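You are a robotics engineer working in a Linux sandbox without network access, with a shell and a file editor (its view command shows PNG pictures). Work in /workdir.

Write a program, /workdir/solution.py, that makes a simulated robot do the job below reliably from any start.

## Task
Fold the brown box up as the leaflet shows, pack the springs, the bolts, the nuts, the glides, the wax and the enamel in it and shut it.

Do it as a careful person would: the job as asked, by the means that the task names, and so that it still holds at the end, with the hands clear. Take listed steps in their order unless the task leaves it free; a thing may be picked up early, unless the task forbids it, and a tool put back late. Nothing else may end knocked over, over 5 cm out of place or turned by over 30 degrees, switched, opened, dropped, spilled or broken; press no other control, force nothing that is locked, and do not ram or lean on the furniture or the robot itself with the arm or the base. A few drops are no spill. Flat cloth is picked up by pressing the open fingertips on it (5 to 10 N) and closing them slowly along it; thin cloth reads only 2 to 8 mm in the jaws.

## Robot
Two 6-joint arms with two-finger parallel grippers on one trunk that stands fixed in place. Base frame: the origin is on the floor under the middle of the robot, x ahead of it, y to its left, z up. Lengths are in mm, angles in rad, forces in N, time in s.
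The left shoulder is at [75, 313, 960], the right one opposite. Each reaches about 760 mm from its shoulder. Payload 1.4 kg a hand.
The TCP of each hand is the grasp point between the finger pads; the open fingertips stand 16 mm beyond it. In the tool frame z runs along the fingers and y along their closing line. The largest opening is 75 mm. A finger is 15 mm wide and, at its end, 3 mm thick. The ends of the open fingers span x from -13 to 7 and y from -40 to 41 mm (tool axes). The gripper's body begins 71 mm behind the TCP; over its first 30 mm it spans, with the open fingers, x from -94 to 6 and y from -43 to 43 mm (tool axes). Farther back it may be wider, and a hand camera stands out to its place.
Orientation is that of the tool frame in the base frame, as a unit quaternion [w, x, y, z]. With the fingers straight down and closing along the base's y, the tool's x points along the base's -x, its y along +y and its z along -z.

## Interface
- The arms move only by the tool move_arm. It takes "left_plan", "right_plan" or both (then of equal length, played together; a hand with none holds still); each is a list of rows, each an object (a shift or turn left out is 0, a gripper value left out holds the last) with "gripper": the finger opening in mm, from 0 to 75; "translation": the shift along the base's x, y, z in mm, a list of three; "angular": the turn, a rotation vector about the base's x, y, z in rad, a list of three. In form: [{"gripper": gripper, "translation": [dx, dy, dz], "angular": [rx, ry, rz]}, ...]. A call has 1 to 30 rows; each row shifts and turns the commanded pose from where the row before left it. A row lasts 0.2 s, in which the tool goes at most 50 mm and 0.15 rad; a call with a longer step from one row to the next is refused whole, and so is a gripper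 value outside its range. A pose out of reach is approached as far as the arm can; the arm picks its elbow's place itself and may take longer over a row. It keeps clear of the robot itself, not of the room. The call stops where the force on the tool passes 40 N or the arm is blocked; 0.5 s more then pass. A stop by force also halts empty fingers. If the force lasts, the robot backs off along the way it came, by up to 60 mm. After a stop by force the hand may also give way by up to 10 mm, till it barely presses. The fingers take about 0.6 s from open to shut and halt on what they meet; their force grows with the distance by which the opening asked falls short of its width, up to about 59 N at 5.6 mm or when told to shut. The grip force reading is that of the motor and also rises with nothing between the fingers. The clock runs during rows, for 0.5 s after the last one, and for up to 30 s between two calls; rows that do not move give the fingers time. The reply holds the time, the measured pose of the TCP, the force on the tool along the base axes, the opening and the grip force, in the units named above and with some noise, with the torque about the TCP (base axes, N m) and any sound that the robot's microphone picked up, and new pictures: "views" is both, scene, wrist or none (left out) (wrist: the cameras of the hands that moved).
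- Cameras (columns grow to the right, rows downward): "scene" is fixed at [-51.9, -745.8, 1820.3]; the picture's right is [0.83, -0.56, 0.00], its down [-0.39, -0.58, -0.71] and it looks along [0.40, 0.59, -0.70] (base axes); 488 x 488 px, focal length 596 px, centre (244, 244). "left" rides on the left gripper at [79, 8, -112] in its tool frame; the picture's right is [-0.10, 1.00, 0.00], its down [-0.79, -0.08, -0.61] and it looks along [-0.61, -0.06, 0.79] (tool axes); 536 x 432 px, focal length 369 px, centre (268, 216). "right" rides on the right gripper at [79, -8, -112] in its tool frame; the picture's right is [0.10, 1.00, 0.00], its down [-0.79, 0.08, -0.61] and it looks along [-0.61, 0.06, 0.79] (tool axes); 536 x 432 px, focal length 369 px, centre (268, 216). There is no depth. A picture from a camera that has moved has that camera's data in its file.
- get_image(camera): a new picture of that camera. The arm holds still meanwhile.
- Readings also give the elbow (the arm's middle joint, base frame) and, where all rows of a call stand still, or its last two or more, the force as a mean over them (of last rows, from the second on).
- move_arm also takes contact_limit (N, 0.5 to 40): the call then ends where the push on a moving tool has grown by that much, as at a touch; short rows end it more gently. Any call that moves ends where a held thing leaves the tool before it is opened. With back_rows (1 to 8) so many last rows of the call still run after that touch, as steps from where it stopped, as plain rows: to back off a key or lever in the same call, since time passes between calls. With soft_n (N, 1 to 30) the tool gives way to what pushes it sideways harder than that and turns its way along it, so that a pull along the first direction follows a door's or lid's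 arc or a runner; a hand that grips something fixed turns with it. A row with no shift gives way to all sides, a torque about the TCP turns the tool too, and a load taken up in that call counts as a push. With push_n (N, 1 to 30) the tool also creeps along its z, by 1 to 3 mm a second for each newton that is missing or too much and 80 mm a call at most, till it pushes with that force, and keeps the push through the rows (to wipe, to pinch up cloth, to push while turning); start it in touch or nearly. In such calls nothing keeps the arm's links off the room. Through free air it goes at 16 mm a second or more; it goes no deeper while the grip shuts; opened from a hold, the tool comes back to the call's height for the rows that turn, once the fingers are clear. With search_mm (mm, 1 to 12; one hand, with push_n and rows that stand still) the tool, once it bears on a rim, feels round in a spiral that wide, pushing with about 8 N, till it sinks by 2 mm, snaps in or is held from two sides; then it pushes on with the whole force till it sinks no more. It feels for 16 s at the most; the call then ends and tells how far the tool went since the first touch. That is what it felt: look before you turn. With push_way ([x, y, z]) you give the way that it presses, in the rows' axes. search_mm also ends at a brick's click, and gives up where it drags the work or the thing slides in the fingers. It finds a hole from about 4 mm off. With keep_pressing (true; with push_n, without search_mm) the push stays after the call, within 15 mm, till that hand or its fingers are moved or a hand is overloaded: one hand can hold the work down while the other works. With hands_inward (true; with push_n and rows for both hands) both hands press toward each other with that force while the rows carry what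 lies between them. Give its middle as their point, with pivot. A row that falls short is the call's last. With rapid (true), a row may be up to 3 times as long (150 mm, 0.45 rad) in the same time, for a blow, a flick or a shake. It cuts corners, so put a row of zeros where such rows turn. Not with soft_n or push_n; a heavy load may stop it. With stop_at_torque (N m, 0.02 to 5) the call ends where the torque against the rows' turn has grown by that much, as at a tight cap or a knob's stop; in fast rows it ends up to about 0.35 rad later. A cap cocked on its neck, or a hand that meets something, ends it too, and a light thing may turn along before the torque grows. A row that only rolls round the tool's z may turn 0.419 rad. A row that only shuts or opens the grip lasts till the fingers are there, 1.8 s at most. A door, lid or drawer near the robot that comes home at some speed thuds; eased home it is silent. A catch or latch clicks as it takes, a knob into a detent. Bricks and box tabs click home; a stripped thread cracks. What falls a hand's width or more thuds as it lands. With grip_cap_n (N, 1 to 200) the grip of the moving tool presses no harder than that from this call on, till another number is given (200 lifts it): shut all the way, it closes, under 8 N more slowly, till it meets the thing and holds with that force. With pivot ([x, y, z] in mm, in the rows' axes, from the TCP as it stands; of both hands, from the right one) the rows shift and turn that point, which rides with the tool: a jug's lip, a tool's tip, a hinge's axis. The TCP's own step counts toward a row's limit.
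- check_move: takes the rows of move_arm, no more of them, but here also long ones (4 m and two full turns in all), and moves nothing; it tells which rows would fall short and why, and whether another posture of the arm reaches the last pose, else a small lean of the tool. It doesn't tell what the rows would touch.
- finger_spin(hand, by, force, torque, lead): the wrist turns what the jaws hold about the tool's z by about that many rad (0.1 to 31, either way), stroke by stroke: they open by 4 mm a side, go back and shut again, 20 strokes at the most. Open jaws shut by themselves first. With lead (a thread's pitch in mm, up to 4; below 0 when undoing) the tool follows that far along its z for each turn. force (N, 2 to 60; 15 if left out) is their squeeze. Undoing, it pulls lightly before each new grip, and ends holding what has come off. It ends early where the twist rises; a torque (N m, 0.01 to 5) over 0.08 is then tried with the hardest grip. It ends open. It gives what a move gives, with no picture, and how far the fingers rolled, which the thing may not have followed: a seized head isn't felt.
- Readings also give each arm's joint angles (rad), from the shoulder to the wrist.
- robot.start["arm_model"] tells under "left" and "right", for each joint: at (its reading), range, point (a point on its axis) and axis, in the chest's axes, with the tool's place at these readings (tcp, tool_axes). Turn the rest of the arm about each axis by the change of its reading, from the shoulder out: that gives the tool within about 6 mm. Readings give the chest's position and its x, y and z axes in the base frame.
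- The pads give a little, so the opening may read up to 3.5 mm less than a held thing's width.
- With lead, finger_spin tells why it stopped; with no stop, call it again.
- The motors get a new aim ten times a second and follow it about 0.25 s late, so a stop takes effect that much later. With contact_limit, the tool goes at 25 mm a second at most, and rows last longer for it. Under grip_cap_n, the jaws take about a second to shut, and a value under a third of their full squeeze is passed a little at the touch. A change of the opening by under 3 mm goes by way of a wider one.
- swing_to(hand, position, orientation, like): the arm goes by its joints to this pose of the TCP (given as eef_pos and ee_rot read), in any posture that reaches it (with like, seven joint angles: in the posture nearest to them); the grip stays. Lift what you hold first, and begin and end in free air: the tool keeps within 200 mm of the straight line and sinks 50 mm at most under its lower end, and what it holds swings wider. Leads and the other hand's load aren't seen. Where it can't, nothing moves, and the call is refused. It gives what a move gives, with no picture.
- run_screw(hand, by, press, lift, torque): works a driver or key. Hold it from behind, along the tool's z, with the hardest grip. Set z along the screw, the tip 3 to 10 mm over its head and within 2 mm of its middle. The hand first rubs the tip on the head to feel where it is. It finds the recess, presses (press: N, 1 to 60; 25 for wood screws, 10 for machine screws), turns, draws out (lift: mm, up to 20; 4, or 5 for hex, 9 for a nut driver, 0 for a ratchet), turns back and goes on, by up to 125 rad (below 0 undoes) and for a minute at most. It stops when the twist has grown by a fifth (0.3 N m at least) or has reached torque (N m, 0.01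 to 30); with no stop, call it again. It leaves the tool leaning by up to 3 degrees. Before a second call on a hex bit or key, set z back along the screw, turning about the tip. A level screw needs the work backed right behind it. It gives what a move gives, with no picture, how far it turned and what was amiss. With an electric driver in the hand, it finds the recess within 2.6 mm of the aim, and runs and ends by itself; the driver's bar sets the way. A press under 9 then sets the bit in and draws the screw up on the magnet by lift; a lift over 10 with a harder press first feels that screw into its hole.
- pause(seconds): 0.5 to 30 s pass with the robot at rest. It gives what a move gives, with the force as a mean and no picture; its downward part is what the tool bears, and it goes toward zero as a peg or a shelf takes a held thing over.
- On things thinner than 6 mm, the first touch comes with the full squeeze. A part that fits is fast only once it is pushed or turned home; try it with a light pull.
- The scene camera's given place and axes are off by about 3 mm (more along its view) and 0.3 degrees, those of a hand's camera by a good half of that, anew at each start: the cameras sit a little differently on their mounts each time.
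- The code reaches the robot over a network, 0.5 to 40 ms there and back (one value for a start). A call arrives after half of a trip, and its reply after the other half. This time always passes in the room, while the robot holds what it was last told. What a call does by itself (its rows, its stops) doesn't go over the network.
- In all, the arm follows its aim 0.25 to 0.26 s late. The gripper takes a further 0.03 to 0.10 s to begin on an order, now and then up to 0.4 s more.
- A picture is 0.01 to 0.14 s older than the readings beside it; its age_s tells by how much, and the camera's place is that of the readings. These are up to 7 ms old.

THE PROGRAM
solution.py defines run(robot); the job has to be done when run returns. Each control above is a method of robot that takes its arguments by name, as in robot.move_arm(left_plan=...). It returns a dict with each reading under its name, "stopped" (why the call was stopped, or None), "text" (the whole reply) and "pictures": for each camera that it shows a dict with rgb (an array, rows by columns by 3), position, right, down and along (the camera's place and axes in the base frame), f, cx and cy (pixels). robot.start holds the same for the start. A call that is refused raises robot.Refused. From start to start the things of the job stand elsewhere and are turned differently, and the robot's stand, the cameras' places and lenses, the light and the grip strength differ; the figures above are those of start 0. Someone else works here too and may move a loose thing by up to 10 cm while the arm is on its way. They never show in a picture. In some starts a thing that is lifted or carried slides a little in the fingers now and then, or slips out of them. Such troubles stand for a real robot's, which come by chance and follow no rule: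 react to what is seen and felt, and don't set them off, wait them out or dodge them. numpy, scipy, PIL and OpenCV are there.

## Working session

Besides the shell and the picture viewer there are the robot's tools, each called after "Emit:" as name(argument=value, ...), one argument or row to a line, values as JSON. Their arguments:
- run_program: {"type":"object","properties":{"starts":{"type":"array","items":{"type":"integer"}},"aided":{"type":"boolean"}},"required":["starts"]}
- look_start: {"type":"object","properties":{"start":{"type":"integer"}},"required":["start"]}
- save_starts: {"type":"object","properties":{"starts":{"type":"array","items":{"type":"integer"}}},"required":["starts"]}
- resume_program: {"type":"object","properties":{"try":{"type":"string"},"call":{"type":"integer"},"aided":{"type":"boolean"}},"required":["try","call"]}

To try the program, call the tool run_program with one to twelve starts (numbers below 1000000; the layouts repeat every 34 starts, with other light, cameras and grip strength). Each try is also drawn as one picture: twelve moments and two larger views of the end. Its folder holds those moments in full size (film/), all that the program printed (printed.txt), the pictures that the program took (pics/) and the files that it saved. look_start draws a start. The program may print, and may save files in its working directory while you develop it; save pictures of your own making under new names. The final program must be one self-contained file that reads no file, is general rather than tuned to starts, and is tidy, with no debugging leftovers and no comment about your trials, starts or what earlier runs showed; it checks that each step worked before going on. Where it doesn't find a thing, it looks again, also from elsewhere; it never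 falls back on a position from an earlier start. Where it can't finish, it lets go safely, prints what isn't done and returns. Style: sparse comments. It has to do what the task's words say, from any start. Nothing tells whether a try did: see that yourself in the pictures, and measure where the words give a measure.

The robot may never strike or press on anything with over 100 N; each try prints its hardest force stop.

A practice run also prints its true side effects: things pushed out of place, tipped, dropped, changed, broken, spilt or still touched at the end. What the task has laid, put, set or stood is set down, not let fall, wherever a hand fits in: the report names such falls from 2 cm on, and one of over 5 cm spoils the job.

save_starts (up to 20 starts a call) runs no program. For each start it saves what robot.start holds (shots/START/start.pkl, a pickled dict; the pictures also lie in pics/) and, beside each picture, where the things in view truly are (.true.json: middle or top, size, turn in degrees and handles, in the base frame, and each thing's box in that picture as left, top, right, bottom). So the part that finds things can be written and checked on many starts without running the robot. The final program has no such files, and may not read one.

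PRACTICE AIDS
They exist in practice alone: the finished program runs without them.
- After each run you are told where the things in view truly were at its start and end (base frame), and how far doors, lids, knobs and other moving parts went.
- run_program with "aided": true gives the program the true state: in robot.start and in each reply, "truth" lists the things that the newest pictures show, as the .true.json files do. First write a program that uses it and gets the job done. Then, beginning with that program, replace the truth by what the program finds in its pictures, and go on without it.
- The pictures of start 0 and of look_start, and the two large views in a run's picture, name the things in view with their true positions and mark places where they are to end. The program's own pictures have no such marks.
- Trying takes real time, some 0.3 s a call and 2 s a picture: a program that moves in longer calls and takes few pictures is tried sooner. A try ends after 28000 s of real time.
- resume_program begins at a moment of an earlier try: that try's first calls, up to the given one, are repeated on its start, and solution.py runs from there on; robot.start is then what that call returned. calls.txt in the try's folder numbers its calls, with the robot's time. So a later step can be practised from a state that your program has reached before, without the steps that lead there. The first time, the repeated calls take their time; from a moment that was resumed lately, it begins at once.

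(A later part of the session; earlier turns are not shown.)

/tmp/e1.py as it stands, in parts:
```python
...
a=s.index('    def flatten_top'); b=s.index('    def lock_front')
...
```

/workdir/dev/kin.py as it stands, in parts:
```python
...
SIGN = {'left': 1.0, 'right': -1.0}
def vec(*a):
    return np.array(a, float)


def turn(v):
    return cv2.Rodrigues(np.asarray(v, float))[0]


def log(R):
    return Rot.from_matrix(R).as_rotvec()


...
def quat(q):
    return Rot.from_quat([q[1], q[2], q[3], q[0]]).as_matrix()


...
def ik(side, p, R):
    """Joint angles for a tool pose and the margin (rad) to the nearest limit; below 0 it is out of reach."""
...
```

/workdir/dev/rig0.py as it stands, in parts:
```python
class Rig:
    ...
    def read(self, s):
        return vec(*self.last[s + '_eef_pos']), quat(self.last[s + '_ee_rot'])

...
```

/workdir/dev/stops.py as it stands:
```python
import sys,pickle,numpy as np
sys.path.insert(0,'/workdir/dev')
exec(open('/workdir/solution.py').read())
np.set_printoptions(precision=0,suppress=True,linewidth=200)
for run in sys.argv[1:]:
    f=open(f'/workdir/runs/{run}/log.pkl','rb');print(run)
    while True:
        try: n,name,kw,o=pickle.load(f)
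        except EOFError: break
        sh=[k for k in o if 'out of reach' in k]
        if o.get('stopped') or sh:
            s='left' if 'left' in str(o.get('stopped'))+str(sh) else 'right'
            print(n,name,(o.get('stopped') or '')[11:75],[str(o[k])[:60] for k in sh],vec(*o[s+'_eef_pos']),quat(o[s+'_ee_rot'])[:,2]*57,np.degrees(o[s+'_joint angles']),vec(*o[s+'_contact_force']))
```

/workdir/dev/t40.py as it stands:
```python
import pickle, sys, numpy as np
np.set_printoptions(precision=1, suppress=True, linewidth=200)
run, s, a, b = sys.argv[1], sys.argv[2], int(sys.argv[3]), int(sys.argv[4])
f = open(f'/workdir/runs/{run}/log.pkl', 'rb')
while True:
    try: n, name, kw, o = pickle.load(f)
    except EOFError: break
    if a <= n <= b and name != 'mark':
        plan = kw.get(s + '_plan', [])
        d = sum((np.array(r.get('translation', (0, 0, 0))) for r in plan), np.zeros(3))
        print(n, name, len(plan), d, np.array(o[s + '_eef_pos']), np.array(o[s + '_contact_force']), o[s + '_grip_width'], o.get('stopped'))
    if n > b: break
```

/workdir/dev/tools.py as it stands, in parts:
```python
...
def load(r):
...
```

```bash
cd /workdir/dev; export OMP_NUM_THREADS=1 OPENBLAS_NUM_THREADS=1; cat > t47.py <<'E'
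import sys,pickle,numpy as np
exec(open('kin.py').read())
np.set_printoptions(precision=2,suppress=True,linewidth=200)
for run in sys.argv[1:]:
    f=open(f'/workdir/runs/{run}/log.pkl','rb')
    cmd={};D={s:[] for s in SIGN}
    while True:
        try: n,name,kw,o=pickle.load(f)
        except EOFError: break
        if name=='mark': continue
        for s in SIGN:
            p,R=vec(*o[s+'_eef_pos']),quat(o[s+'_ee_rot'])
            if name=='start': cmd[s]=p,R;continue
            if name=='swing_to' and kw['hand']==s: cmd[s]=vec(*kw['position']),quat(kw['orientation'])
            rows=[r for r in kw.get(s+'_plan',[]) if 'translation' in r]
            for r in rows: was=cmd[s];cmd[s]=cmd[s][0]+r.get('translation',0),turn(vec(*r.get('angular',(0,0,0))))@cmd[s][1]
            if rows and not o.get('stopped') and p[2]>850 and kw[s+'_plan'][-1]=={}:
                q=ik(s,*cmd[s])[0];D[s].append((n,*np.degrees(q-ik(s,p,R)[0]),*np.degrees(q-ik(s,*was)[0])))
    for s in SIGN:
        A=np.array(D[s]);E,V=A[:,1:7],A[:,7:]
        fr=[(np.median(E[V[:,j]>.15,j]),np.median(E[V[:,j]<-.15,j])) for j in range(6)]
        fr=np.array(fr);print(run,s[0],n,len(A),'fric',(fr[:,0]-fr[:,1])/2,'bias',fr.mean(1))
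E
python3 t47.py 056_start0 058_start7 057_start12 053_start0 053_start2 053_start17 053_start9 2>&1 | grep -v -i warn; cd ../runs; grep -nE "^(1[6-9][0-9]|2[0-9][0-9]|30[0-9]) .* l at" 058_start17/out.txt | sed -E "s/ +/ /g; s/\[ /[/g; s/ at \[[^]]*\]//; s/extra \[[^]]*\] lift [0-9.]+//" | cut -d: -f2 | head -14
```

```text
  return _methods._mean(a, axis=axis, dtype=dtype,
  ret = ret.dtype.type(ret / rcount)
056_start0 l 387 30 fric [0.06 0.14 0.15 0.52 0.58 0.53] bias [ 0.15  0.12 -0.07 -0.03 -0.1   0.22]
056_start0 r 387 9 fric [-0.02  0.12 -0.06  0.35  0.57  0.41] bias [ 0.04  0.01  0.2  -0.18  0.07 -0.01]
058_start7 l 330 16 fric [0.08 0.12 0.11 0.45 0.39 0.59] bias [-0.2  -0.08  0.02 -0.09 -0.02 -0.1 ]
058_start7 r 330 9 fric [0.1  0.27 0.1  0.31 0.43 0.72] bias [ 0.   -0.1   0.08 -0.18 -0.09  0.06]
057_start12 l 652 10 fric [  nan   nan -0.03  0.25   nan  0.58] bias [  nan   nan -0.25  0.1    nan  0.25]
Traceback (most recent call last):
  File "/workdir/dev/t47.py", line 20, in <module>
    A=np.array(D[s]);E,V=A[:,1:7],A[:,7:]
                         ~^^^^^^^
IndexError: too many indices for array: array is 1-dimensional, but 2 were indexed
170 pre l err [-2.1 1. -0.6] [0.2 0.3 -0.3] push [0.9 -0.2 2.9]
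172 over l err [-48.1 44.6 25.1] [13.1 11.3 -2.1] push [-2. -14.1 -17.9]
218 pre l err [0.7 0.7 1.8] [0.1 -0.2 0.2] push [-1.5 -1. -7.5]
220 over l err [-7.1 -0.8 3.1] [-0. 1.1 -0.1] push [-0.7 -1. -1.9]
231 seated l err [-2.3 -1.5 1.8] [-0.3 0.7 -0. ] push [0.8 0.9 -8.2]
240 seated l err [-0.3 -1.9 2.3] [-0.8 0.1 -0.2] push [0.7 1.7 -11.2]
255 down l err [0. -0.4 1. ] [0.2 -0. -0.2] push [-0.3 0.2 -5.1]
256 push l err [0.3 -1.3 1.8] [0.1 -0.3 -0.7] push [-0.6 -6.7 -6.8]
257 12 l err [0.5 -2.5 4.4] [-0.6 -0.1 -0.4] push [-0.9 -3.5 -8.1]
258 24 l err [0.6 -4.3 4.1] [-1. -0.1 -0. ] push [-0.7 -1.5 -8. ]
259 36 l err [-0.5 -4.8 3.1] [-1.2 -0.3 -0.2] push [-0.7 -0.5 -6.1]
272 0.50  l err [-1.6 -1. 4.8] [-0.5 0.5 0. ] push [-0.5 -3.7 -6.9]
273 1.00  l err [-1.4 0. 4.6] [-0. 0.7 -0.1] push [0.1 -4.7 -6.4]
274 1.50  l err [-2.1 -0.8 5.8] [-0. 0.7 0. ] push [0.4 -4.7 -5.9]
```

```bash
cd /workdir/runs; awk '/^== /{on=($2=="wings"||$2=="sides")} on' 058_start8/out.txt | grep -E "plan|STOP|REACH| down | push [lr] |refused|: [a-z]" | grep -v look | sed -E "s/ +/ /g; s/\[ /[/g; s/ at \[[^]]*\]//; s/ z \[.*hold/ hold/" | cut -c1-140 | grep -v " push [lr] "; grep -n "218 pre" -B3 058_start8/out.txt | cut -c1-200
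```

```text
 plan near left room 11.0 place 0 hold [48.4 -30. 3. ] [-8.8 34. -44.9] [-0.8 -0.5 -0.2]
51 down l err [0.2 1.9 0.8] [0. 0.4 0.2] push [0.1 -0.2 -4.8]
 plan far left room 15.0 place -60 hold [-48.4 60. 3. ] [14.2 3.8 -55.1] [0.1 -1. -0. ]
70 down l err [2.2 -1. 1.5] [-0.2 -0.1 -0.3] push [0.3 -0.2 -3.9]
 plan near left room 11.0 place 0 hold [48.4 -30. 3. ] [-8.9 33.9 -44.9] [-0.8 -0.5 -0.2]
 plan far left room 8.9 place -30 hold [-48.4 30. 3. ] [14.4 3.3 -55.1] [0.1 -1. -0. ]
 plan far wing right room 12.1 place 0 hold [-28. -255. 3.] [18.3 -30. -44.9] [0.3 0.8 -0.4]
549 down r err [-8. -2.6 -3.8] [-0.5 0.7 0.2] push [-0.9 0.8 -0.3]
 plan near wing right room 7.6 place 0 hold [3. -225. 3.] [0.1 -41.7 -38.9] [-1. 0.1 -0.1]
567 down r err [-3.6 0.1 -1.1] [0.3 0.7 0.4] push [0.6 -1.1 1.3]
 plan flap right room 13.9 place 0 hold [0. -207.5 3. ] [15.6 -21.7 -50.3] [0.8 0.6 0. ]
589 down r err [-4.4 0.5 -1.9] [-0. 0.6 -0. ] push [0.5 0.5 0.1]
 plan far wing right room 10.5 place 0 hold [-28. -255. 3.] [18.2 -30. -44.9] [0.3 0.8 -0.4]
 plan near wing right room 9.8 place 20 hold [28. -195. 3.] [22. -27.4 -44.9] [-0.9 -0. -0.4]
646 down r err [-2.5 -0.1 -1.2] [0.6 0.6 0.2] push [0.4 -0.9 -2. ]
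 plan near wing right room 12.1 place 20 hold [28. -195. 3.] [21.9 -27.4 -44.9] [-0.9 -0. -0.4]
 plan flap right room 14.5 place 0 hold [0. -207.5 3. ] [25.2 -8.9 -50.3] [-0.8 -0.6 -0.3]
146-== ears 207 563 cpu 96 08:27:47
147-  plan far front ear left room 12.6 z [ 20.2 -20.2 -49.4] x [-0.5 -0.8  0.1] contact [47.4 32.8 15.7] hold [  0. -40.   3.] [ 11.7   9.  -55.1] [-0.6  0.8 -0. ]
148-214 look 116 0.79 moved [-1.  0.] err [ 0.8 -1.2] 0.5 tilt 0 {} OFF {'near front ear': '2/-34.6', 'near back ear': '4/-34.6'} NEW {'far back ear': -21.4}
149:218 pre l at [159.7 120.4  59.2] err [12.6 -1.7 15.6] [-0.4 -1.6  0.2] push [ 2.8 -4.  -6.8]
```

```bash
cd /workdir/runs; awk '/^== /{on=($2=="fill"||$2=="springs")} on' 058_start0/out.txt | head -22 | sed -E "s/ +/ /g; s/\[ /[/g" | cut -c1-190; grep -B7 "^== fill" 058_start0/out.txt | sed -E "s/ +/ /g; s/\[ /[/g" | cut -c1-170; sed -n 366,382p 058_start0/calls.txt | tr '\n' '|'
```

```text
== fill 368 1043 cpu 109 08:38:03
 plan slide [-20.1 -0. 0. ]
373 drag [-0.9 0.3 0. ] l at [-23.8 -62.2 5.2] err [1.2 -2.2 2.2] [-0.3 -0.8 0.1] push [-0.6 0.1 -9.4]
374 drag [-3.1 0.7 0. ] l at [-22.6 -63.1 4.9] err [7.5 -3. 1.9] [-0.8 -1.9 0.1] push [-2.2 0.4 -9.8]
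375 drag [-6. 1.2 0. ] l at [-23.9 -63. 5.3] err [11.1 -2.9 2.3] [-0.8 -2.8 0.2] push [-5.1 0.8 -10.3]
376 drag [-6. 1.1 0. ] l at [-43.4 -60.6 4. ] err [-3.4 -0.5 1. ] [-0.1 -0.1 0. ] push [-6.2 1.5 -7.7]
 seek [-49.2 0.3 0. ] -0.7511519226475593
381 look 209 0.87 moved [-49. 0.] err [1.1 0.3] -0.3 tilt 0 {} OFF {'top': '88/80.3', 'inner': '92/98.9', 'far front ear': '90/85.5'} NEW {}
== springs 381
 fit springs 2 1 [629. 504.1 756.6] tilt 9 misfit 0.18
382 spot springs true [152. 362. 6.] err [-1.1 -4.3 -0.4] yaw -0 tilt 9/10
 choose springs left cost 13.0+7.5 room 8 z [25.5 27.3 -43. ] x [-0.5 -0.6 -0.7] 75 49.0
385 spot springs None [641.0, 505.0, 757.0]
 fit springs 3 1 [629.5 505.8 756.1] tilt 10 misfit 0.21
386 spot springs true [152. 362. 6.] err [-0.6 -2.5 -0.9] yaw -0 tilt 10/10
 choose springs left cost 13.5+7.5 room 8 z [25.5 27.3 -43. ] x [-0.5 -0.6 -0.7] 75 49.0
389 spot springs None [641.0, 505.0, 757.0]
 choose springs left cost 13.5+7.5 room 8 z [25.5 27.3 -43. ] x [-0.5 -0.6 -0.7] 75 49.0
392 lower 18 free -0.5 l at [186.4 361.9 25.3] err [-4.9 -1.2 -4.7] [-0.2 0.5 0.1] push [-1.2 -0.9 1.9]
393 lower 12 free -0.5 l at [186.7 361.5 20. ] err [-4.5 -1.6 -4. ] [-0.1 0.5 -0. ] push [-0.7 -0.5 1. ]
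394 lower 6 free -0.5 l at [186.2 361.8 12.8] err [-5. -1.3 -5.2] [-0.2 0.6 -0. ] push [-1.3 -1.1 2.1]
395 lower 0 free -0.5 l at [184. 361.6 5.3] err [-7.2 -1.5 -6.7] [-0.3 0.9 0.1] push [-1.6 -1.3 2.7]
356 shut 19.7 l at [-26.6 94.4 55.3] err [-1.6 -3.4 0.3] [-1.9 0.4 0.3] push [0.6 1.9 0. ]
357 rolled 8.7 l at [-27.1 96.1 53.3] err [-2.1 -1.7 -1.7] [-0.4 0.3 0.3] push [0.5 0.5 2.5]
 HEARD 359 heard click, click
359 down l at [-27.4 96.2 51. ] err [-2.4 -1.6 4. ] [-0.9 0.4 0. ] push [-0.5 0.8 -4.4]
360 peek front {'near': 91.9, 'far': 89.1, 'front': 89.7, 'top': 80.4, 'inner': 100.0, 'near front ear': 89.6, 'far front ear': 85.5}
363 look 129 0.96 moved [-31. -1.] err [1.7 0.8] -0.3 tilt 0 {} OFF {'inner': '95/98.9'} NEW {'front': 89.6, 'top': 80.2, 'inner': 98.9}
365 press l at [-27.2 92.7 56.7] err [-2.2 -0.2 0.2] [0.1 0.3 0.2] push [0.2 0. -14.8]
== fill 368 1043 cpu 109 08:38:03
366 1036.2 s move_arm|367 1039.5 s move_arm|368 1042.7 s move_arm|369 1050.6 s move_arm|370 1054.4 s move_arm|371 1056.4 s move_arm|372 1058.2 s move_arm|373 1059.5 s move_arm|374 1061.2 s move_arm|375 1063.6 s move_arm|376 1066.1 s move_arm|377 1068.1 s move_arm|378 1072.3 s move_arm|379 1073.0 s move_arm|380 1080.7 s move_arm|381 1081.5 s move_arm|382 1085.8 s move_arm|
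```

```bash
cd /workdir/dev; cat > t48.py <<'E'
import pickle,sys,glob
seen=set()
for run in ['056_start0','058_start7','057_start12','055_start3']:
    f=open(f'/workdir/runs/{run}/log.pkl','rb')
    while True:
        try: n,name,kw,o=pickle.load(f)
        except EOFError: break
        if name=='mark': continue
        if o.get('stopped'): print(run,n,name,o['stopped'])
        for l in o['text'].splitlines():
            k=l.split(':')[0]
            if k not in seen and not k.startswith(('left_','right_')): seen.add(k);print('   ',name,l[:200])
E
python3 t48.py
```

```text
    start time: 0.0
    start chest position: [-0.0, 0.1, 960.0]
    start chest axes: [[1.0, 0.0, 0.0], [0.0, 1.0, 0.0], [0.0, 0.0, 1.0]]
    move_arm left joints allow a turn about the tool's z of: [2.094, -2.094]
    move_arm right joints allow a turn about the tool's z of: [2.094, -2.094]
056_start0 171 move_arm stopped in row 10 (right hand): the force on the tool passed its limit at 41 N (the readings are from after the stop); the commanded pose is now the measured one
    move_arm stops so far: 1, the hardest at 41 N
    move_arm stopped in row 10 (right hand): the force on the tool passed its limit at 41 N (the readings are from after the stop); the commanded pose is now the measured one
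058_start7 300 move_arm stopped in row 10 (left hand): the force on the tool passed its limit at 42 N (the readings are from after the stop); the commanded pose is now the measured one
    move_arm stopped in row 10 (left hand): the force on the tool passed its limit at 42 N (the readings are from after the stop); the commanded pose is now the measured one
057_start12 383 move_arm stopped in row 4 (left hand): the held thing left the tool; the commanded pose is now the measured one
    move_arm stopped in row 4 (left hand): the held thing left the tool; the commanded pose is now the measured one
057_start12 384 swing_to stopped (left hand): the held thing left the tool; the commanded pose is now the measured one
    swing_to stopped (left hand): the held thing left the tool; the commanded pose is now the measured one
057_start12 397 move_arm stopped in row 3 (left hand): the held thing left the tool; the commanded pose is now the measured one
    move_arm stopped in row 3 (left hand): the held thing left the tool; the commanded pose is now the measured one
057_start12 402 move_arm stopped in row 3 (left hand): the held thing left the tool; the commanded pose is now the measured one
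057_start12 408 move_arm stopped in row 3 (left hand): the held thing left the tool; the commanded pose is now the measured one
057_start12 451 move_arm stopped in row 22 (right hand): the force on the tool passed its limit at 40 N (the readings are from after the stop); the commanded pose is now the measured one
    move_arm stopped in row 22 (right hand): the force on the tool passed its limit at 40 N (the readings are from after the stop); the commanded pose is now the measured one
057_start12 471 move_arm stopped in row 4 (left hand): the held thing left the tool; the commanded pose is now the measured one
057_start12 502 move_arm stopped in row 6 (left hand): the held thing left the tool; the commanded pose is now the measured one
    move_arm stopped in row 6 (left hand): the held thing left the tool; the commanded pose is now the measured one
057_start12 507 move_arm stopped in row 7 (left hand): the held thing left the tool; the commanded pose is now the measured one
    move_arm stopped in row 7 (left hand): the held thing left the tool; the commanded pose is now the measured one
057_start12 578 move_arm stopped in row 6 (left hand): the held thing left the tool; the commanded pose is now the measured one
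057_start12 595 move_arm stopped in row 3 (left hand): the held thing left the tool; the commanded pose is now the measured one
057_start12 597 swing_to stopped (left hand): the held thing left the tool; the commanded pose is now the measured one
057_start12 643 move_arm stopped in row 7 (right hand): the force on the tool passed its limit at 40 N (the readings are from after the stop); the commanded pose is now the measured one
    move_arm stopped in row 7 (right hand): the force on the tool passed its limit at 40 N (the readings are from after the stop); the commanded pose is now the measured one
    move_arm heard: thud, thud
```

```bash
cd /workdir/runs; for k in 0 3 4 8 9 11 14 17; do echo "### $k $(grep 'peek end' 058_start$k/out.txt | sed -E "s/'//g; s/(near|far) (front|back) ear: [-0-9.]+,?//g; s/ +/ /g" | cut -c1-200)"; awk '/^== /{on=($2=="lid")} on' 058_start$k/out.txt | grep -E " (140|154|165|168.5|shut) r at| (165|168.5|press) l at|look|STOP|lid:" | sed -E "s/ +/ /g; s/\[ /[/g; s/'//g; s/(err \[[^]]*\]) \[[^]]*\]/\1/; s/ at \[[^]]*\]//; s/ OFF.*//; s/ tilt 0//; s/^[0-9]+ //; s/err \[[-0-9.]+ /e[/; s/push \[[-0-9.]+ /p[/" | tail -n +3 | head -14 | tr '\n' '|'; echo; done
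```

```text
### 0 785 peek end {near: 90.8, far: 90.1, front: 89.5, top: 83.5, inner: 95.7, back: 87.8, lid: 94.3, flap: 85.5, near wing: 91.8, far wing: 96.4, }
look 169 0.79 moved [-44. -13.] e[-1.7] -0.4 {back: 23/21.9 s15}|140 r e[5. 5.5] p[0.2 -2.3]|154 r e[1.1 13.8] p[5.9 -8.7]|look 47 0.42 moved [-43. -6.] e[-8.7] 0.3 {lid: 73/63.7 s4, flap: 70/63.2 s4}|lid: the lid has not come over|look 107 0.58 moved [-42. -5.] e[-10.5] -0.4 {back: 90/79.6 s0, lid: 86/48.0 s10}|140 r e[2.1 1.9] p[-0.1 -1.6]|154 r e[3.9 13.4] p[3.1 -7.3]|look 61 0.55 moved [-42. -2.] e[2.2] 1.6 {lid: 69/64.9 s6, flap: 63/63.3 s3}|165 r e[-0.1 4.7] p[8.6 -4.6]|165 l e[2.2 -6.2] p[-5.5 8.4]|look 46 0.53 moved [-40. 13.] e[2.9] -0.0 {lid: 69/70.8 s5, flap: 86/106.4 s3}|168.5 r e[-1.7 8.6] p[11.7 -7.8]|168.5 l e[0.5 -7.8] p[-4.8 10.6]|
### 3 783 peek end {near: 89.7, far: 90.0, front: 89.5, top: 94.2, inner: 85.0, back: 87.7, lid: 94.3, flap: 85.5, near wing: 90.6, far wing: 91.6, }
look 191 0.84 moved [-60. -4.] e[-0.7] 0.1 {back: 25/24.9 s26}|140 r e[5.5 2.8] p[-0.8 -1.2]|154 r e[1.6 12.3] p[6.6 -10.1]|look 99 0.71 moved [-59. 4.] e[-5.4] 0.5 {lid: 66/67.8 s11, flap: 64/66.2 s4}|165 r e[5.3 0.6] p[4.6 -0.4]|165 l e[-2.9 6.2] p[-8.1 -4.3]|look 85 0.74 moved [-59. 2.] e[-3.5] 1.0 {lid: 73/80.5 s8, flap: 85/103.1 s4}|168.5 r e[7. 3.9] p[5.4 -1.7]|168.5 l e[-2.5 3.4] p[-7.2 -2.4]|shut r e[1.9 3.3] p[1.2 -8.4]|press l e[-6.4 1.4] p[0.6 -5. ]|look 172 0.88 moved [-59. 2.] e[-1.7] 0.7 {lid: 94/94.3 s29}|
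### 4 702 peek end {near: 89.6, far: 89.6, front: 89.5, top: 90.5, inner: 88.7, back: 87.8, lid: 94.3, flap: 85.5, near wing: 89.7, far wing: 96.1, }
look 182 0.80 moved [7. -12.] e[0.4] -0.4 {back: 25/25.0 s21}|140 r e[5.9 7.8] p[1.1 -3. ]|154 r e[3.8 5.1] p[0.3 -2.8]|look 110 0.77 moved [7. -12.] e[-0.9] -0.1 {lid: 69/68.3 s12, flap: 80/79.8 s7}|165 r e[3.5 3.2] p[6.4 -1.8]|165 l e[-4.4 -0.4] p[-5.1 3.2]|look 92 0.78 moved [7. -12.] e[0.2] 0.2 {lid: 75/77.8 s9, flap: 84/107.0 s4}|168.5 r e[3.5 4. ] p[6.7 -2.2]|168.5 l e[-5.8 0.2] p[-5. 3.1]|shut r e[-1.3 -1.4] p[-0.1 -5.4]|press l e[-0.4 -5.1] p[0.4 2.6]|look 203 0.87 moved [7. -12.] e[-0.3] -0.3 {lid: 93/94.3 s33}|
### 8 777 peek end {near: 90.0, far: 89.6, front: 89.5, top: 82.9, inner: 96.2, back: 87.8, lid: 94.3, flap: 85.5, near wing: 91.6, far wing: 91.0, }
look 189 0.85 moved [1. 8.] e[-0.1] 0.2 {back: 19/20.0 s26}|140 r e[0.9 -4.5] p[-1.1 -0.9]|154 r e[-0.1 -3.1] p[0.2 -2.9]|look 109 0.76 moved [1. 8.] e[-1.1] -0.1 {lid: 76/73.8 s11, flap: 76/74.6 s4}|165 r e[0.4 -8.2] p[2.4 2. ]|165 l e[-6. 12.9] p[-9.9 -11.4]|look 106 0.75 moved [1. 6.] e[4.3] 0.6 {lid: 82/82.2 s10, flap: 105/100.9 s4}|168.5 r e[-1.6 -7.9] p[4.5 1.1]|168.5 l e[-10.1 14.6] p[-9.4 -12.2]|shut r e[-3.8 -8.9] p[-1.4 -3.9]|press l e[-5.2 8.9] p[-1. -14. ]|look 175 0.95 moved [1. 7.] e[0.7] 0.1 {}|
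### 9 1057 peek end {near: 89.6, far: 90.0, front: 89.6, top: 77.5, inner: 101.6, back: 87.8, lid: 94.3, flap: 85.5, near wing: 88.1, far wing: 95.6, }
look 181 0.77 moved [-63. 13.] e[-0.8] 0.3 {back: 23/24.1 s17}| STOP [(right hand out of reach, approached as far as the arm can, row 12 (row 12: joint 4 at its end (1 is at the shoulder); short by 9.0 mm and 0.017 rad))]|140 r e[5.8 4.4] p[-0.1 -2.1]|154 r e[3.2 3. ] p[0.3 -3.1]|look 93 0.87 moved [-63. 12.] e[-2.5] -0.1 {lid: 71/70.3 s5, flap: 72/75.7 s7}|165 r e[4.3 -0.7] p[4.4 0.5]|165 l e[-2.7 1.5] p[-6.7 -0.5]|look 57 0.84 moved [-63. 12.] e[-2.5] 0.1 {lid: 79/80.7 s6, flap: 72/103.5 s4}|168.5 r e[4.1 -0.9] p[4.5 0.1]|168.5 l e[-3.7 0.3] p[-6. 0.8]|shut r e[-0.1 -4. ] p[-1.1 -4. ]|press l e[1.1 -4.6] p[0.3 1.5]|look 198 0.88 moved [-64. 11.] e[-0.4] -1.1 {lid: 94/94.3 s34}|
### 11 737 peek end {near: 89.7, far: 91.1, front: 89.5, top: 90.8, inner: 88.4, back: 87.8, lid: 94.1, flap: 85.6, near wing: 88.1, far wing: 102.8, }
look 173 0.81 moved [12. -6.] e[-0.9] -0.4 {back: 23/22.2 s22}|140 r e[0.8 2.3] p[1. -3.2]|154 r e[-0.3 2. ] p[1.4 -4.2]|look 132 0.88 moved [12. -7.] e[-0.3] -0.4 {lid: 67/66.6 s11, flap: 74/74.1 s7}|165 r e[-0. -0.7] p[5. -1.3]|165 l e[-3.6 2.9] p[-6.3 0.3]|look 100 0.77 moved [11. -7.] e[-1.1] -0.1 {lid: 80/79.0 s9, flap: 78/105.4 s5}|168.5 r e[-0.1 -2.1] p[3.9 -0.1]|168.5 l e[-3.2 2.8] p[-6.4 0.2]|shut r e[-5.5 -4.8] p[-1. -4.3]|press l e[0.9 -1.4] p[-0.3 -0.3]|look 194 0.85 moved [11. -8.] e[-0.5] -0.2 {}|
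### 14 720 peek end {near: 90.0, far: 90.2, front: 89.5, top: 89.3, inner: 89.9, back: 87.8, lid: 94.3, flap: 85.5, near wing: 89.9, far wing: 97.0, }
look 180 0.79 moved [-24. 3.] e[-2.4] 0.5 {back: 24/23.3 s23}|140 r e[6.5 4.7] p[0.1 -2.1]|154 r e[4.5 7.6] p[2.1 -4.6]|look 95 0.67 moved [-23. 5.] e[0.1] 0.3 {lid: 68/69.4 s10, flap: 89/81.7 s5}|165 r e[3. -1.6] p[5.6 0.3]|165 l e[-3.4 0.8] p[-5.8 1.9]|look 77 0.54 moved [-23. 5.] e[-1.2] -0.2 {lid: 87/81.1 s8, flap: 98/103.6 s3}|168.5 r e[3.3 -3.9] p[3.9 1.4]|168.5 l e[-3.3 1.3] p[-5.9 1.5]|shut r e[3.3 -1.8] p[-0.7 -3. ]|press l e[0. -5. ] p[0.3 4.4]|look 197 0.84 moved [-23. 5.] e[-1.2] 0.4 {}|
### 17 866 peek end {near: 88.7, far: 89.3, front: 89.5, top: 82.2, inner: 97.0, back: 43.1, lid: 27.5, flap: 91.1, near wing: 77.1, far wing: 100.7, }
look 135 0.62 moved [26. 1.] e[1.7] 0.9 {back: 10/44.9 s20}|look 181 0.78 moved [26. 1.] e[-1.7] -0.5 {}|look 163 0.76 moved [26. 1.] e[1.8] -0.5 {}|look 168 0.78 moved [26. 3.] e[0.4] 0.6 {back: 20/11.2 s21}|140 r e[1.2 12.1] p[10.5 -9.2]|154 r e[-0.6 24.8] p[20.3 -18.5]|look 83 0.48 moved [25. 28.] e[-1. ] -0.3 {lid: 81/39.6 s3, flap: 79/75.5 s4}|lid: the lid has not come over|look 163 0.78 moved [29. 36.] e[0.3] 0.1 {lid: 19/27.1 s0, back: 43/42.8 s11}|140 r e[-1.6 9.1] p[10.1 -8.6]|154 r e[-2. 23.2] p[18.1 -16.5]|look 79 0.48 moved [28. 59.] e[-1.] -1.0 {lid: 73/39.6 s5, flap: 83/75.4 s4}|lid: the lid has not come over|look 160 0.79 moved [31. 68.] e[0.2] 0.5 {lid: 18/27.2 s0, back: 44/42.9 s8}|
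```

```bash
cd /workdir/dev; export OMP_NUM_THREADS=1 OPENBLAS_NUM_THREADS=1; python3 t40.py 057_start12 right 641 646 | cut -c1-150; python3 stops.py 057_start12 | tail -1; tail -n 22 ../runs/057_start12/out.txt | cut -c1-170 | sed -E "s/ +/ /g"; grep -B3 -A2 "STOP stopped in row 7" ../runs/058_start17/out.txt | cut -c1-200; sed -n 779,788p ../runs/058_start18/calls.txt | tr '\n' '|'; grep -B3 -A2 "out of reach" ../runs/058_start9/out.txt | cut -c1-200; grep -c REACH ../runs/058_start*/out.txt | tr '\n' ' '
```

```text
641 move_arm 6 [0. 0. 0.] [467.1  14.4 755.9] [-0.5 -0.9 25.8] 0.2 None
642 move_arm 1 [0. 0. 0.] [467.1  14.4 755.9] [-0.6 -0.2 25.3] 0.2 None
643 move_arm 0 [0. 0. 0.] [469.6  33.2 764.1] [-1.6 -0.6  6.4] 0.2 stopped in row 7 (right hand): the force on the tool passed its limit at 40 N (the 
644 swing_to 0 [0. 0. 0.] [469.5  33.6 764.3] [-2.2 -2.1  6. ] 0.2 None
645 swing_to 0 [0. 0. 0.] [469.4  34.6 765.7] [-0.7 -0.5  2.5] 0.2 None
646 move_arm 5 [  6.3 -13.9  18.4] [476.1  21.9 780.2] [ 0.1  0.2 -2.6] 0.2 None
643 move_arm row 7 (right hand): the force on the tool passed its limit at 40 [] [470.  33. 764.] [ 19.  18. -51.] [35. 53.  0. 82. 18. 86. 43.] [-2. -1.  6.]
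617 9.25 extra [ 1.4 -5.5 0. ] lift 0.0 l at [28.7 61.3 24. ] err [ 3.7 -3. -7.6] [ 0. -0.9 0.4] push [ 0.7 -5.2 5.1]
618 9.50 extra [ 0.9 -5. 0. ] lift 0.0 l at [29.9 65.1 22.8] err [ 4.9 -0.7 -7.4] [ 0.5 -0.9 0.4] push [ 0.3 -5.9 5. ]
619 9.75 extra [ 0.1 -4.9 0. ] lift 0.0 l at [29.2 66.5 21. ] err [ 4.2 -0.8 -7.7] [ 0.4 -0.8 0.3] push [-0.4 -5.9 5.7]
620 10.00 extra [-0.5 -4.8 0. ] lift 0.0 l at [28.9 68.4 19.7] err [ 3.9 -0.6 -7.8] [ 0.6 -1. 0.1] push [-0.9 -6.4 6. ]
621 peek front {'near': 82.0, 'far': 80.6, 'front': 90.6, 'top': 7.3, 'inner': 40.2, 'near front ear': 91.2, 'far front ear': 91.0}
623 shut 22.4 l at [ 26.5 116.6 57.8] err [ 1.5 18.8 2.8] [ 5.7 -0.4 -0.2] push [-1.2 -6.1 0.2]
624 rolled 22.0 l at [ 23.8 116.9 53.5] err [-1.2 19.1 -1.5] [ 5.8 -0.4 -0.3] push [-1.1 -6.3 2.2]
626 down l at [ 24.2 116.9 51.1] err [-0.8 19.1 4.1] [ 5. -0.1 -0.7] push [-0.8 -5.5 -3.5]
627 peek front {'near': 82.0, 'far': 80.6, 'front': 62.4, 'top': 15.1, 'inner': 46.9, 'near front ear': 90.5, 'far front ear': 82.5}
629 shut 23.3 l at [ 24.6 117.1 56.9] err [-0.4 19.3 1.9] [ 5.8 -0.2 -0.2] push [-1.1 -6.4 1.2]
630 rolled 22.3 l at [ 22.8 118.7 52. ] err [-2.2 20.9 -3. ] [ 5.9 0.1 -0.4] push [-0.7 -6.6 4. ]
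632 down l at [ 22.7 117.9 50.2] err [-2.3 20.1 3.2] [ 5.4 0. -0.4] push [-0.8 -5.9 -2.3]
633 peek front {'near': 82.0, 'far': 80.6, 'front': 61.3, 'top': 15.9, 'inner': 47.4, 'near front ear': 90.5, 'far front ear': 81.5}
635 shut 25.9 l at [ 22.7 118. 53.9] err [-2.3 20.2 -1.1] [ 5.9 0.3 -0.2] push [-0.9 -7.3 4.2]
636 rolled 21.6 l at [ 22.3 118.5 53.1] err [-2.7 20.7 -1.9] [ 5.9 0.2 -0.3] push [-0.7 -6.5 3. ]
638 down l at [ 21.9 118.3 51.2] err [-3.1 20.5 4.2] [ 5.3 0.1 -0.4] push [-0.7 -5.9 -3.2]
639 peek front {'near': 82.0, 'far': 80.6, 'front': 62.1, 'top': 16.3, 'inner': 44.9, 'near front ear': 90.5, 'far front ear': 81.5}
642 look 170 0.79 moved [-31. 21.] err [ 1.8 -0.1] -0.0 tilt 0 {'top': '50/11.8 s0', 'inner': '15/48.7 s0', 'front': '50/52.9 s12'} OFF {'near front ear': '95/90.5', 'fa
 STOP stopped in row 7 (right hand): the force on the tool passed its limit []
!! front the front wall does not lock
652 peek end {'near': 81.8, 'far': 77.4, 'front': 39.1, 'top': 5.1, 'inner': 39.6, 'back': 0.0, 'lid': -0.1, 'flap': 0.0, 'near wing': 0.0, 'far wing': 0.0, 'near front e
== end 652 1701 cpu 85 07:44:09
lid: the lid has not come over
841 look 115 0.59 moved [ 37. 144.] err [-2.4 -7.5] 0.8 tilt 0 {'lid': '6/27.3 s0', 'back': '56/43.2 s9'} OFF {'top': '88/82.1', 'inner': '92/97.0'} NEW {'flap': 91.5, 'near back ear': 87.0, 'far back
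  plan beside (11.0, 15, 4.0)
  STOP stopped in row 7 (right hand): the force on the tool passed its limit  []
850 50 r at [ -17.6 -245.1  182.3] err [0.1 3.4 2.2] [ 1.2 -0.4  0.4] push [-0.3 -1.3  0.6]
851 110 r at [ -9.8 -71.  115. ] err [-4.4  6.1  2.4] [ 1.4 -0.1  0.6] push [-0.9 -2.8  1.4]
779 2064.3 s move_arm|780 2066.8 s move_arm|781 2068.3 s move_arm|782 2070.8 s move_arm|783 2074.5 s move_arm|784 2076.3 s move_arm|785 2077.1 s swing_to|786 2077.8 s swing_to|787 2083.1 s move_arm|788 2087.7 s move_arm|1023 look 181 0.77 moved [-63.  13.] err [ 0.3 -0.8] 0.3 tilt 0 {'back': '23/24.1 s17'} OFF {'top': '88/75.6', 'inner': '92/103.4', 'flap': '69/75.2'} NEW {'near wing': 86.0}
  plan beside (15.0, 15, 0.0)
  REACH right [   0.  -385.8   80. ] [-18.7  74.3  32.3  98.4  46.2 -30.2] -0.18
  STOP  [('right hand out of reach, approached as far as the arm can', 'row 12 (row 12: joint 4 at its end (1 is at the shoulder); short by 9.0 mm and 0.017 rad)')]
  REACH right [  32.  -399.5   32.7] [-18.8  80.   37.   88.   46.2 -30.2] -0.0
1033 50 r at [  30.  -246.5  183.3] err [-2.   2.6  2.3] [0.9 0.3 0.3] push [ 0.3  0.1 -0.4]
../runs/058_start0/out.txt:0 ../runs/058_start11/out.txt:0 ../runs/058_start12/out.txt:0 ../runs/058_start14/out.txt:0 ../runs/058_start17/out.txt:0 ../runs/058_start18/out.txt:0 ../runs/058_start2/out.txt:0 ../runs/058_start3/out.txt:0 ../runs/058_start4/out.txt:0 ../runs/058_start7/out.txt:0 ../runs/058_start8/out.txt:0 ../runs/058_start9/out.txt:12 
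```

```bash
cd /workdir/runs; F='s/ +/ /g; s/\[ /[/g; s/OFF.*//'; grep -A2 "218 pre" 058_start8/out.txt | sed -E "$F" | cut -c1-170; grep -B2 -A2 "228 pre" 058_start2/out.txt | sed -E "$F"| cut -c1-170; grep -A5 "plan far front" 058_start3/out.txt | sed -E "$F"| cut -c1-170; grep -h -A2 "plan far front" 05[568]_start*/out.txt | grep -E "plan| pre" | sed -E "$F; s/.*room [-0-9.]+//; s/contact.*//; s/.* pre . at \[[^]]*\]//; s/\] \[.*/]/" | paste - - | sort | awk '{print}' | grep -v "z \[10.4" | cut -c1-100
```

```text
218 pre l at [159.7 120.4 59.2] err [12.6 -1.7 15.6] [-0.4 -1.6 0.2] push [2.8 -4. -6.8]
220 over l at [79.6 47.3 24.2] err [12.6 -4. 8.9] [-0.8 -1.3 0.3] push [1.6 -2. -1.8]
223 look 151 0.83 moved [-1. 0.] err [1.6 -0.8] 0.5 tilt 0 {'far front ear': '92/89.4 s4'} 
 plan far front ear left room 9.7 z [20.2 -20.2 -49.4] x [-0.5 -0.8 0.1] contact [47.8 31.6 14.7] hold [-40. -40. 3.] [2.1 14.6 -55.1] [-0.7 0.7 0.1]
224 look 74 0.82 moved [-7. -7.] err [-0. -0.7] -0.3 tilt 0 {} 
228 pre l at [162.3 123.6 60.1] err [15.2 1.5 16.4] [0.1 -2.4 0.2] push [2.9 -3.2 -6.5]
230 over l at [85.3 45.9 22. ] err [16.2 -3.5 6.8] [-0.7 -1.8 0.2] push [-0.4 1.5 2.2]
233 look 109 0.76 moved [-8. -8.] err [0.8 -1.2] 0.4 tilt 0 {'far front ear': '96/93.1 s2'} 
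 plan far front ear left room 10.7 z [20.2 -20.2 -49.4] x [0.5 0.8 -0.1] contact [50.7 41.9 12.4] hold [-40. -40. 3.] [10.6 10.2 -55.1] [-0.7 0.7 -0. ]
177 look 118 0.87 moved [-47. 0.] err [0.4 -1.2] 0.6 tilt 0 {} 
178 pre l at [138.6 120.7 49.8] err [-1.5 0.7 -0.4] [0.5 0.1 -0.2] push [0.3 -0.4 -0.8]
180 over l at [84.6 47.6 28.1] err [18.6 -3.8 15.8] [-0.2 -4.7 -0.1] push [1.7 -2. -5.9]
183 look 193 0.84 moved [-48. 0.] err [1.9 0.5] 0.8 tilt 0 {'far front ear': '-6/-5.4 s3'} 
 plan near back ear right room 11.6 z [0. 14.8 -55.1] x [-0.5 0.8 0.2] contact [36.7 29.3 12.1] hold [0. 40. 3.] [0. 0. -57.] [-0.9 0.4 0. ]
--
 plan far front ear left room 11.8 z [20.2 -20.2 -49.4] x [-0.5 -0.8 0.1] contact [47.7 31.7 14.8] hold [0. -40. 3.] [11.2 9.6 -55.1] [-0.6 0.8 0. ]
237 look 127 0.87 moved [-47. 0.] err [0.7 -1. ] 0.8 tilt 0 {} 
238 pre l at [150.1 121.8 44.3] err [2.8 -0.3 0.8] [-0.1 -0.1 -0.4] push [0.7 -0.1 -0.4]
240 over l at [75.2 47.5 19.1] err [6.1 -1.9 3.7] [-0.9 -0.9 0. ] push [1.3 -0.9 -1.4]
243 look 159 0.84 moved [-47. 0.] err [1.3 -0.4] 0.8 tilt 0 {'far front ear': '90/89.7 s5'} 
== front 245 814 cpu 112 08:32:36
 z [-0. -14.8 -55.1] x [-0. -1. 0.3] 	 err [-1.8 1.1 1.4]
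 z [-0. -14.8 -55.1] x [-0. -1. 0.3] 	 err [0. -0.4 2.1]
 z [20.2 -20.2 -49.4] x [-0.1 -0.9 0.4] 	 err [0.2 0.6 -0.9]
 z [20.2 -20.2 -49.4] x [-0.1 -0.9 0.4] 	 err [1.2 -0.2 0.6]
 z [20.2 -20.2 -49.4] x [-0.1 -0.9 0.4] 	 err [1.9 1.1 2. ]
 z [20.2 -20.2 -49.4] x [-0.5 -0.8 0.1] 	 err [-0.5 0.5 -2.2]
 z [20.2 -20.2 -49.4] x [-0.5 -0.8 0.1] 	 err [-1.1 0.6 0.3]
 z [20.2 -20.2 -49.4] x [-0.5 -0.8 0.1] 	 err [-2. -0.8 -0.9]
 z [20.2 -20.2 -49.4] x [-0.5 -0.8 0.1] 	 err [0.3 0.6 -0.9]
 z [20.2 -20.2 -49.4] x [-0.5 -0.8 0.1] 	 err [11.2 1.3 12.7]
 z [20.2 -20.2 -49.4] x [-0.5 -0.8 0.1] 	 err [12.6 -1.7 15.6]
 z [20.2 -20.2 -49.4] x [-0.5 -0.8 0.1] 	 err [15.2 1.5 16.4]
 z [20.2 -20.2 -49.4] x [-0.5 -0.8 0.1] 	 err [2.4 -1.3 1.9]
 z [20.2 -20.2 -49.4] x [-0.5 -0.8 0.1] 	 err [2.8 -0.3 0.8]
 z [20.2 -20.2 -49.4] x [0.5 0.8 -0.1] 	 err [-1.5 0.7 -0.4]
 z [28.5 -0. -49.4] x [-0. -1. -0.] 	 err [-1. -1.4 0.7]
 z [28.5 -0. -49.4] x [-0.8 -0.5 -0.4] 	 err [-2.2 1.1 -1.6]
 z [28.5 -0. -49.4] x [-0.8 -0.5 -0.4] 	 err [0.3 -1.2 -2.1]
```

```bash
cd /workdir/dev; export OMP_NUM_THREADS=1 OPENBLAS_NUM_THREADS=1; cat > t49.py <<'E'
import sys,pickle,numpy as np,glob
exec(open('kin.py').read())
np.set_printoptions(precision=1,suppress=True,linewidth=200)
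def load(run):
    f=open(f'/workdir/runs/{run}/log.pkl','rb')
    cmd={};D={s:[] for s in SIGN}
    while True:
        try: n,name,kw,o=pickle.load(f)
        except Exception: break
        if name=='mark' or 'left_eef_pos' not in o: continue
        for s in SIGN:
            p,R=vec(*o[s+'_eef_pos']),quat(o[s+'_ee_rot'])
            if name=='start': cmd[s]=p,R;continue
            if name=='swing_to' and kw['hand']==s: cmd[s]=vec(*kw['position']),quat(kw['orientation'])
            rows=[r for r in kw.get(s+'_plan',[]) if 'translation' in r]
            for r in rows: cmd[s]=cmd[s][0]+r.get('translation',0),turn(vec(*r.get('angular',(0,0,0))))@cmd[s][1]
            if o.get('stopped'): cmd[s]=p,R
            D[s].append((n,o['time'],len(rows),len(kw.get(s+'_plan',[]))-len(rows),*np.degrees(ik(s,*cmd[s])[0]-ik(s,p,R)[0]),*p,*o[s+'_contact_force'],*np.degrees(ik(s,p,R)[0])))
    return {s:np.array(D[s]) for s in SIGN}
if __name__=='__main__':
  for d in sorted(glob.glob('/workdir/runs/0[345]*/log.pkl')):
    run=d.split('/')[3];D=load(run)
    for s in SIGN:
        A=D[s]
        if len(A)<40: continue
        free=(np.linalg.norm(A[:,13:16],axis=1)<6)&(abs(A[:,7:9]).max(1)<1.5)&(A[:,2]>0)
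        bad=free&(abs(A[:,6])>.8)
        if bad.sum()>1: print(run,s,len(A),free.sum(),[(int(a[0]),round(float(a[6]),1)) for a in A[bad]][:10])
E
python3 t49.py; ls /workdir/runs/0[345]*/log.pkl | wc -l
```

```text
030_start1 right 42 6 [(150, -1.5), (151, -1.1), (152, -1.1)]
032_start1 right 46 5 [(150, -1.5), (151, -1.0), (169, -1.2), (170, -1.0), (171, -1.2)]
034_start1 right 194 23 [(67, -1.2), (93, -0.8), (133, 0.8), (160, 1.1), (194, 1.2)]
043_start1 left 62 20 [(236, -0.9), (247, -1.0), (249, -1.0)]
045_start1 right 114 19 [(195, -1.1), (196, -1.0)]
046_start1 left 82 10 [(290, -1.4), (312, -1.8), (341, -1.7), (343, -1.6)]
046_start1 right 82 20 [(278, 1.0), (321, 1.6), (322, 1.7), (328, 0.8), (329, 1.1), (330, 0.9), (331, 0.9), (336, 1.1)]
047_start1 left 418 77 [(47, 0.8), (187, 1.0), (262, -1.5), (264, -1.1), (283, -1.4), (353, -1.0), (387, -1.6)]
047_start1 right 418 76 [(20, -0.9), (41, -0.8), (42, -0.8), (99, -0.8), (113, -1.3), (131, -1.5), (132, -0.8), (154, -1.0), (394, -0.8)]
050_start1 left 117 19 [(445, -0.9), (513, -0.8)]
051_start1 left 106 14 [(502, -1.1), (503, -1.0), (512, -1.0), (521, -1.0)]
053_start0 left 186 70 [(48, -0.9), (62, -0.9), (98, -1.0), (99, -1.2), (100, -1.2), (101, -1.1), (104, -1.1)]
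053_start0 right 186 61 [(133, 1.3), (138, 1.1), (139, 1.6), (145, 1.4), (162, 1.1), (164, 1.3), (168, 1.1), (169, 1.0), (170, 1.1), (171, 0.8)]
053_start12 left 193 75 [(40, -1.2), (41, -0.8), (52, -0.9), (56, -0.9), (60, -1.2), (66, -0.8), (68, -1.1), (76, -1.0)]
053_start12 right 193 71 [(18, -1.1), (125, -0.9), (128, -0.9), (137, -1.0), (140, -2.0), (145, -1.0), (147, -1.1), (148, -0.8), (149, -0.8), (150, -0.9)]
053_start13 left 181 96 [(163, 0.9), (169, 1.0)]
053_start14 right 229 65 [(14, -1.0), (199, 1.3), (201, 1.8), (207, 1.6), (209, 1.4), (211, 1.6), (212, 1.7), (214, 1.1), (220, 1.0), (222, 1.1)]
053_start16 left 206 87 [(4, -1.3), (39, 0.9), (62, -0.8), (100, -1.3)]
053_start16 right 206 82 [(60, -0.8), (65, -1.3), (193, -0.9), (194, -1.0), (205, 1.1)]
053_start17 left 183 76 [(30, -1.0), (31, -1.0), (33, -0.8), (81, -1.3), (84, -1.1), (86, -0.9), (89, -0.8), (103, -1.4), (130, -1.0)]
053_start17 right 183 72 [(149, -0.8), (154, -0.9), (169, -1.1), (180, -1.1)]
053_start18 left 232 98 [(42, -1.2), (46, -1.2), (48, -1.0), (53, -1.4), (56, -0.8), (57, -1.0), (58, -1.2), (60, -1.1), (65, -1.2), (66, -1.1)]
053_start18 right 232 69 [(14, -2.2), (15, -1.1), (150, -1.0), (159, 0.9), (160, 0.9), (161, 1.2), (176, 1.2), (192, -1.9), (193, -1.8), (197, -1.0)]
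053_start2 left 211 81 [(29, -1.1), (32, 0.8), (119, -0.9), (120, -0.9)]
053_start2 right 211 69 [(22, 0.9), (136, 0.8), (146, 0.8), (147, 0.9), (150, 0.8), (160, 0.8), (161, 1.0), (173, 0.9), (180, 1.0), (187, 0.9)]
053_start3 left 210 71 [(13, 0.9), (50, 1.4), (56, 1.0), (58, 1.0), (59, 1.1), (61, 0.9), (100, 0.9), (101, 0.9), (119, 1.7), (120, 1.5)]
053_start3 right 210 69 [(21, -0.9), (22, -1.1), (142, -1.6), (143, -1.5), (144, -1.0), (145, -1.1), (146, -0.9), (147, -0.9), (148, -0.9), (149, -0.9)]
053_start5 left 182 72 [(4, -1.2), (29, -1.6), (31, -1.2), (35, -0.9), (38, -1.1), (54, -0.9), (65, -1.2), (66, -0.9), (67, -0.9), (92, -0.8)]
053_start9 left 195 74 [(8, -1.0), (33, 1.0)]
053_start9 right 195 71 [(113, -0.8), (116, -0.8), (121, -1.3), (123, -1.5), (124, -1.6), (125, -1.1), (132, -1.0), (141, -0.8), (143, -0.9), (152, -1.1)]
054_start18 left 42 18 [(27, 1.7), (28, 1.4), (29, 1.3), (30, 1.3), (41, 1.0)]
054_start18 right 42 8 [(17, 0.8), (19, -1.3), (22, -1.0)]
055_start3 right 85 37 [(18, 0.9), (24, -1.7), (44, -1.0), (48, -2.0), (76, -1.4)]
055_start7 left 99 29 [(51, -0.9), (93, -0.9), (96, -1.0)]
055_start7 right 99 25 [(46, 1.3), (63, 1.3)]
056_start0 left 387 121 [(45, 1.2), (83, -1.0), (190, -0.8), (297, -1.4), (310, -1.0), (314, -0.9), (324, 0.9), (353, -0.9), (363, 0.9), (386, 0.9)]
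056_start0 right 387 68 [(60, -1.7), (62, -0.9), (78, -0.9), (148, 2.0), (149, 1.1), (150, 1.2), (166, 0.9), (269, -0.9), (273, 2.1), (274, 1.2)]
057_start12 left 381 121 [(285, -0.8), (349, -0.8), (356, -1.0), (378, -1.0), (571, -1.2), (610, 0.9)]
057_start12 right 381 34 [(331, 1.5), (352, -1.1)]
058_start7 left 330 103 [(58, -0.9), (59, -1.0), (169, 0.8), (172, 0.8), (208, 1.1), (209, 1.0), (219, 0.9), (257, 0.9), (262, 0.8), (269, 0.9)]
058_start7 right 330 63 [(24, 1.4), (51, 0.8), (72, 0.9), (137, 0.8), (191, -1.0)]
53
```

```bash
cd /workdir/dev; export OMP_NUM_THREADS=1 OPENBLAS_NUM_THREADS=1; cat > t50.py <<'E'
from t49 import *
import cv2
cases=[('053_start14','right'),('053_start0','right'),('053_start3','left'),('053_start18','left'),('056_start0','left'),('053_start9','right')]
img=np.full((200*len(cases),1200,3),255,np.uint8)
for i,(run,s) in enumerate(cases):
    A=load(run)[s];mv=np.r_[0,np.diff(A[:,18])]
    ok=(np.linalg.norm(A[:,13:16],axis=1)<7)&(A[:,2]>0)&(A[:,3]>1)
    for c,x in enumerate((A[:,1]/A[-1,1],A[:,18]/160,A[:,17]/100)):
        cv2.rectangle(img,(400*c,200*i),(400*c+399,200*i+199),(0,0,0));
        for v in (-1,0,1): cv2.line(img,(400*c,200*i+100-40*v),(400*c+399,200*i+100-40*v),(200,200,200))
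        for k in np.where(ok)[0]: cv2.circle(img,(int(400*c+390*np.clip(x[k],0,1)),int(200*i+100-40*np.clip(A[k,6],-2.4,2.4))),2,(0,0,255) if mv[k]>0 else (255,0,0),-1)
    cv2.putText(img,run+s,(5,200*i+15),0,.5,(0,0,0))
cv2.imwrite('/tmp/e.png',img)
E
python3 t50.py
```

```text
(no output)
```

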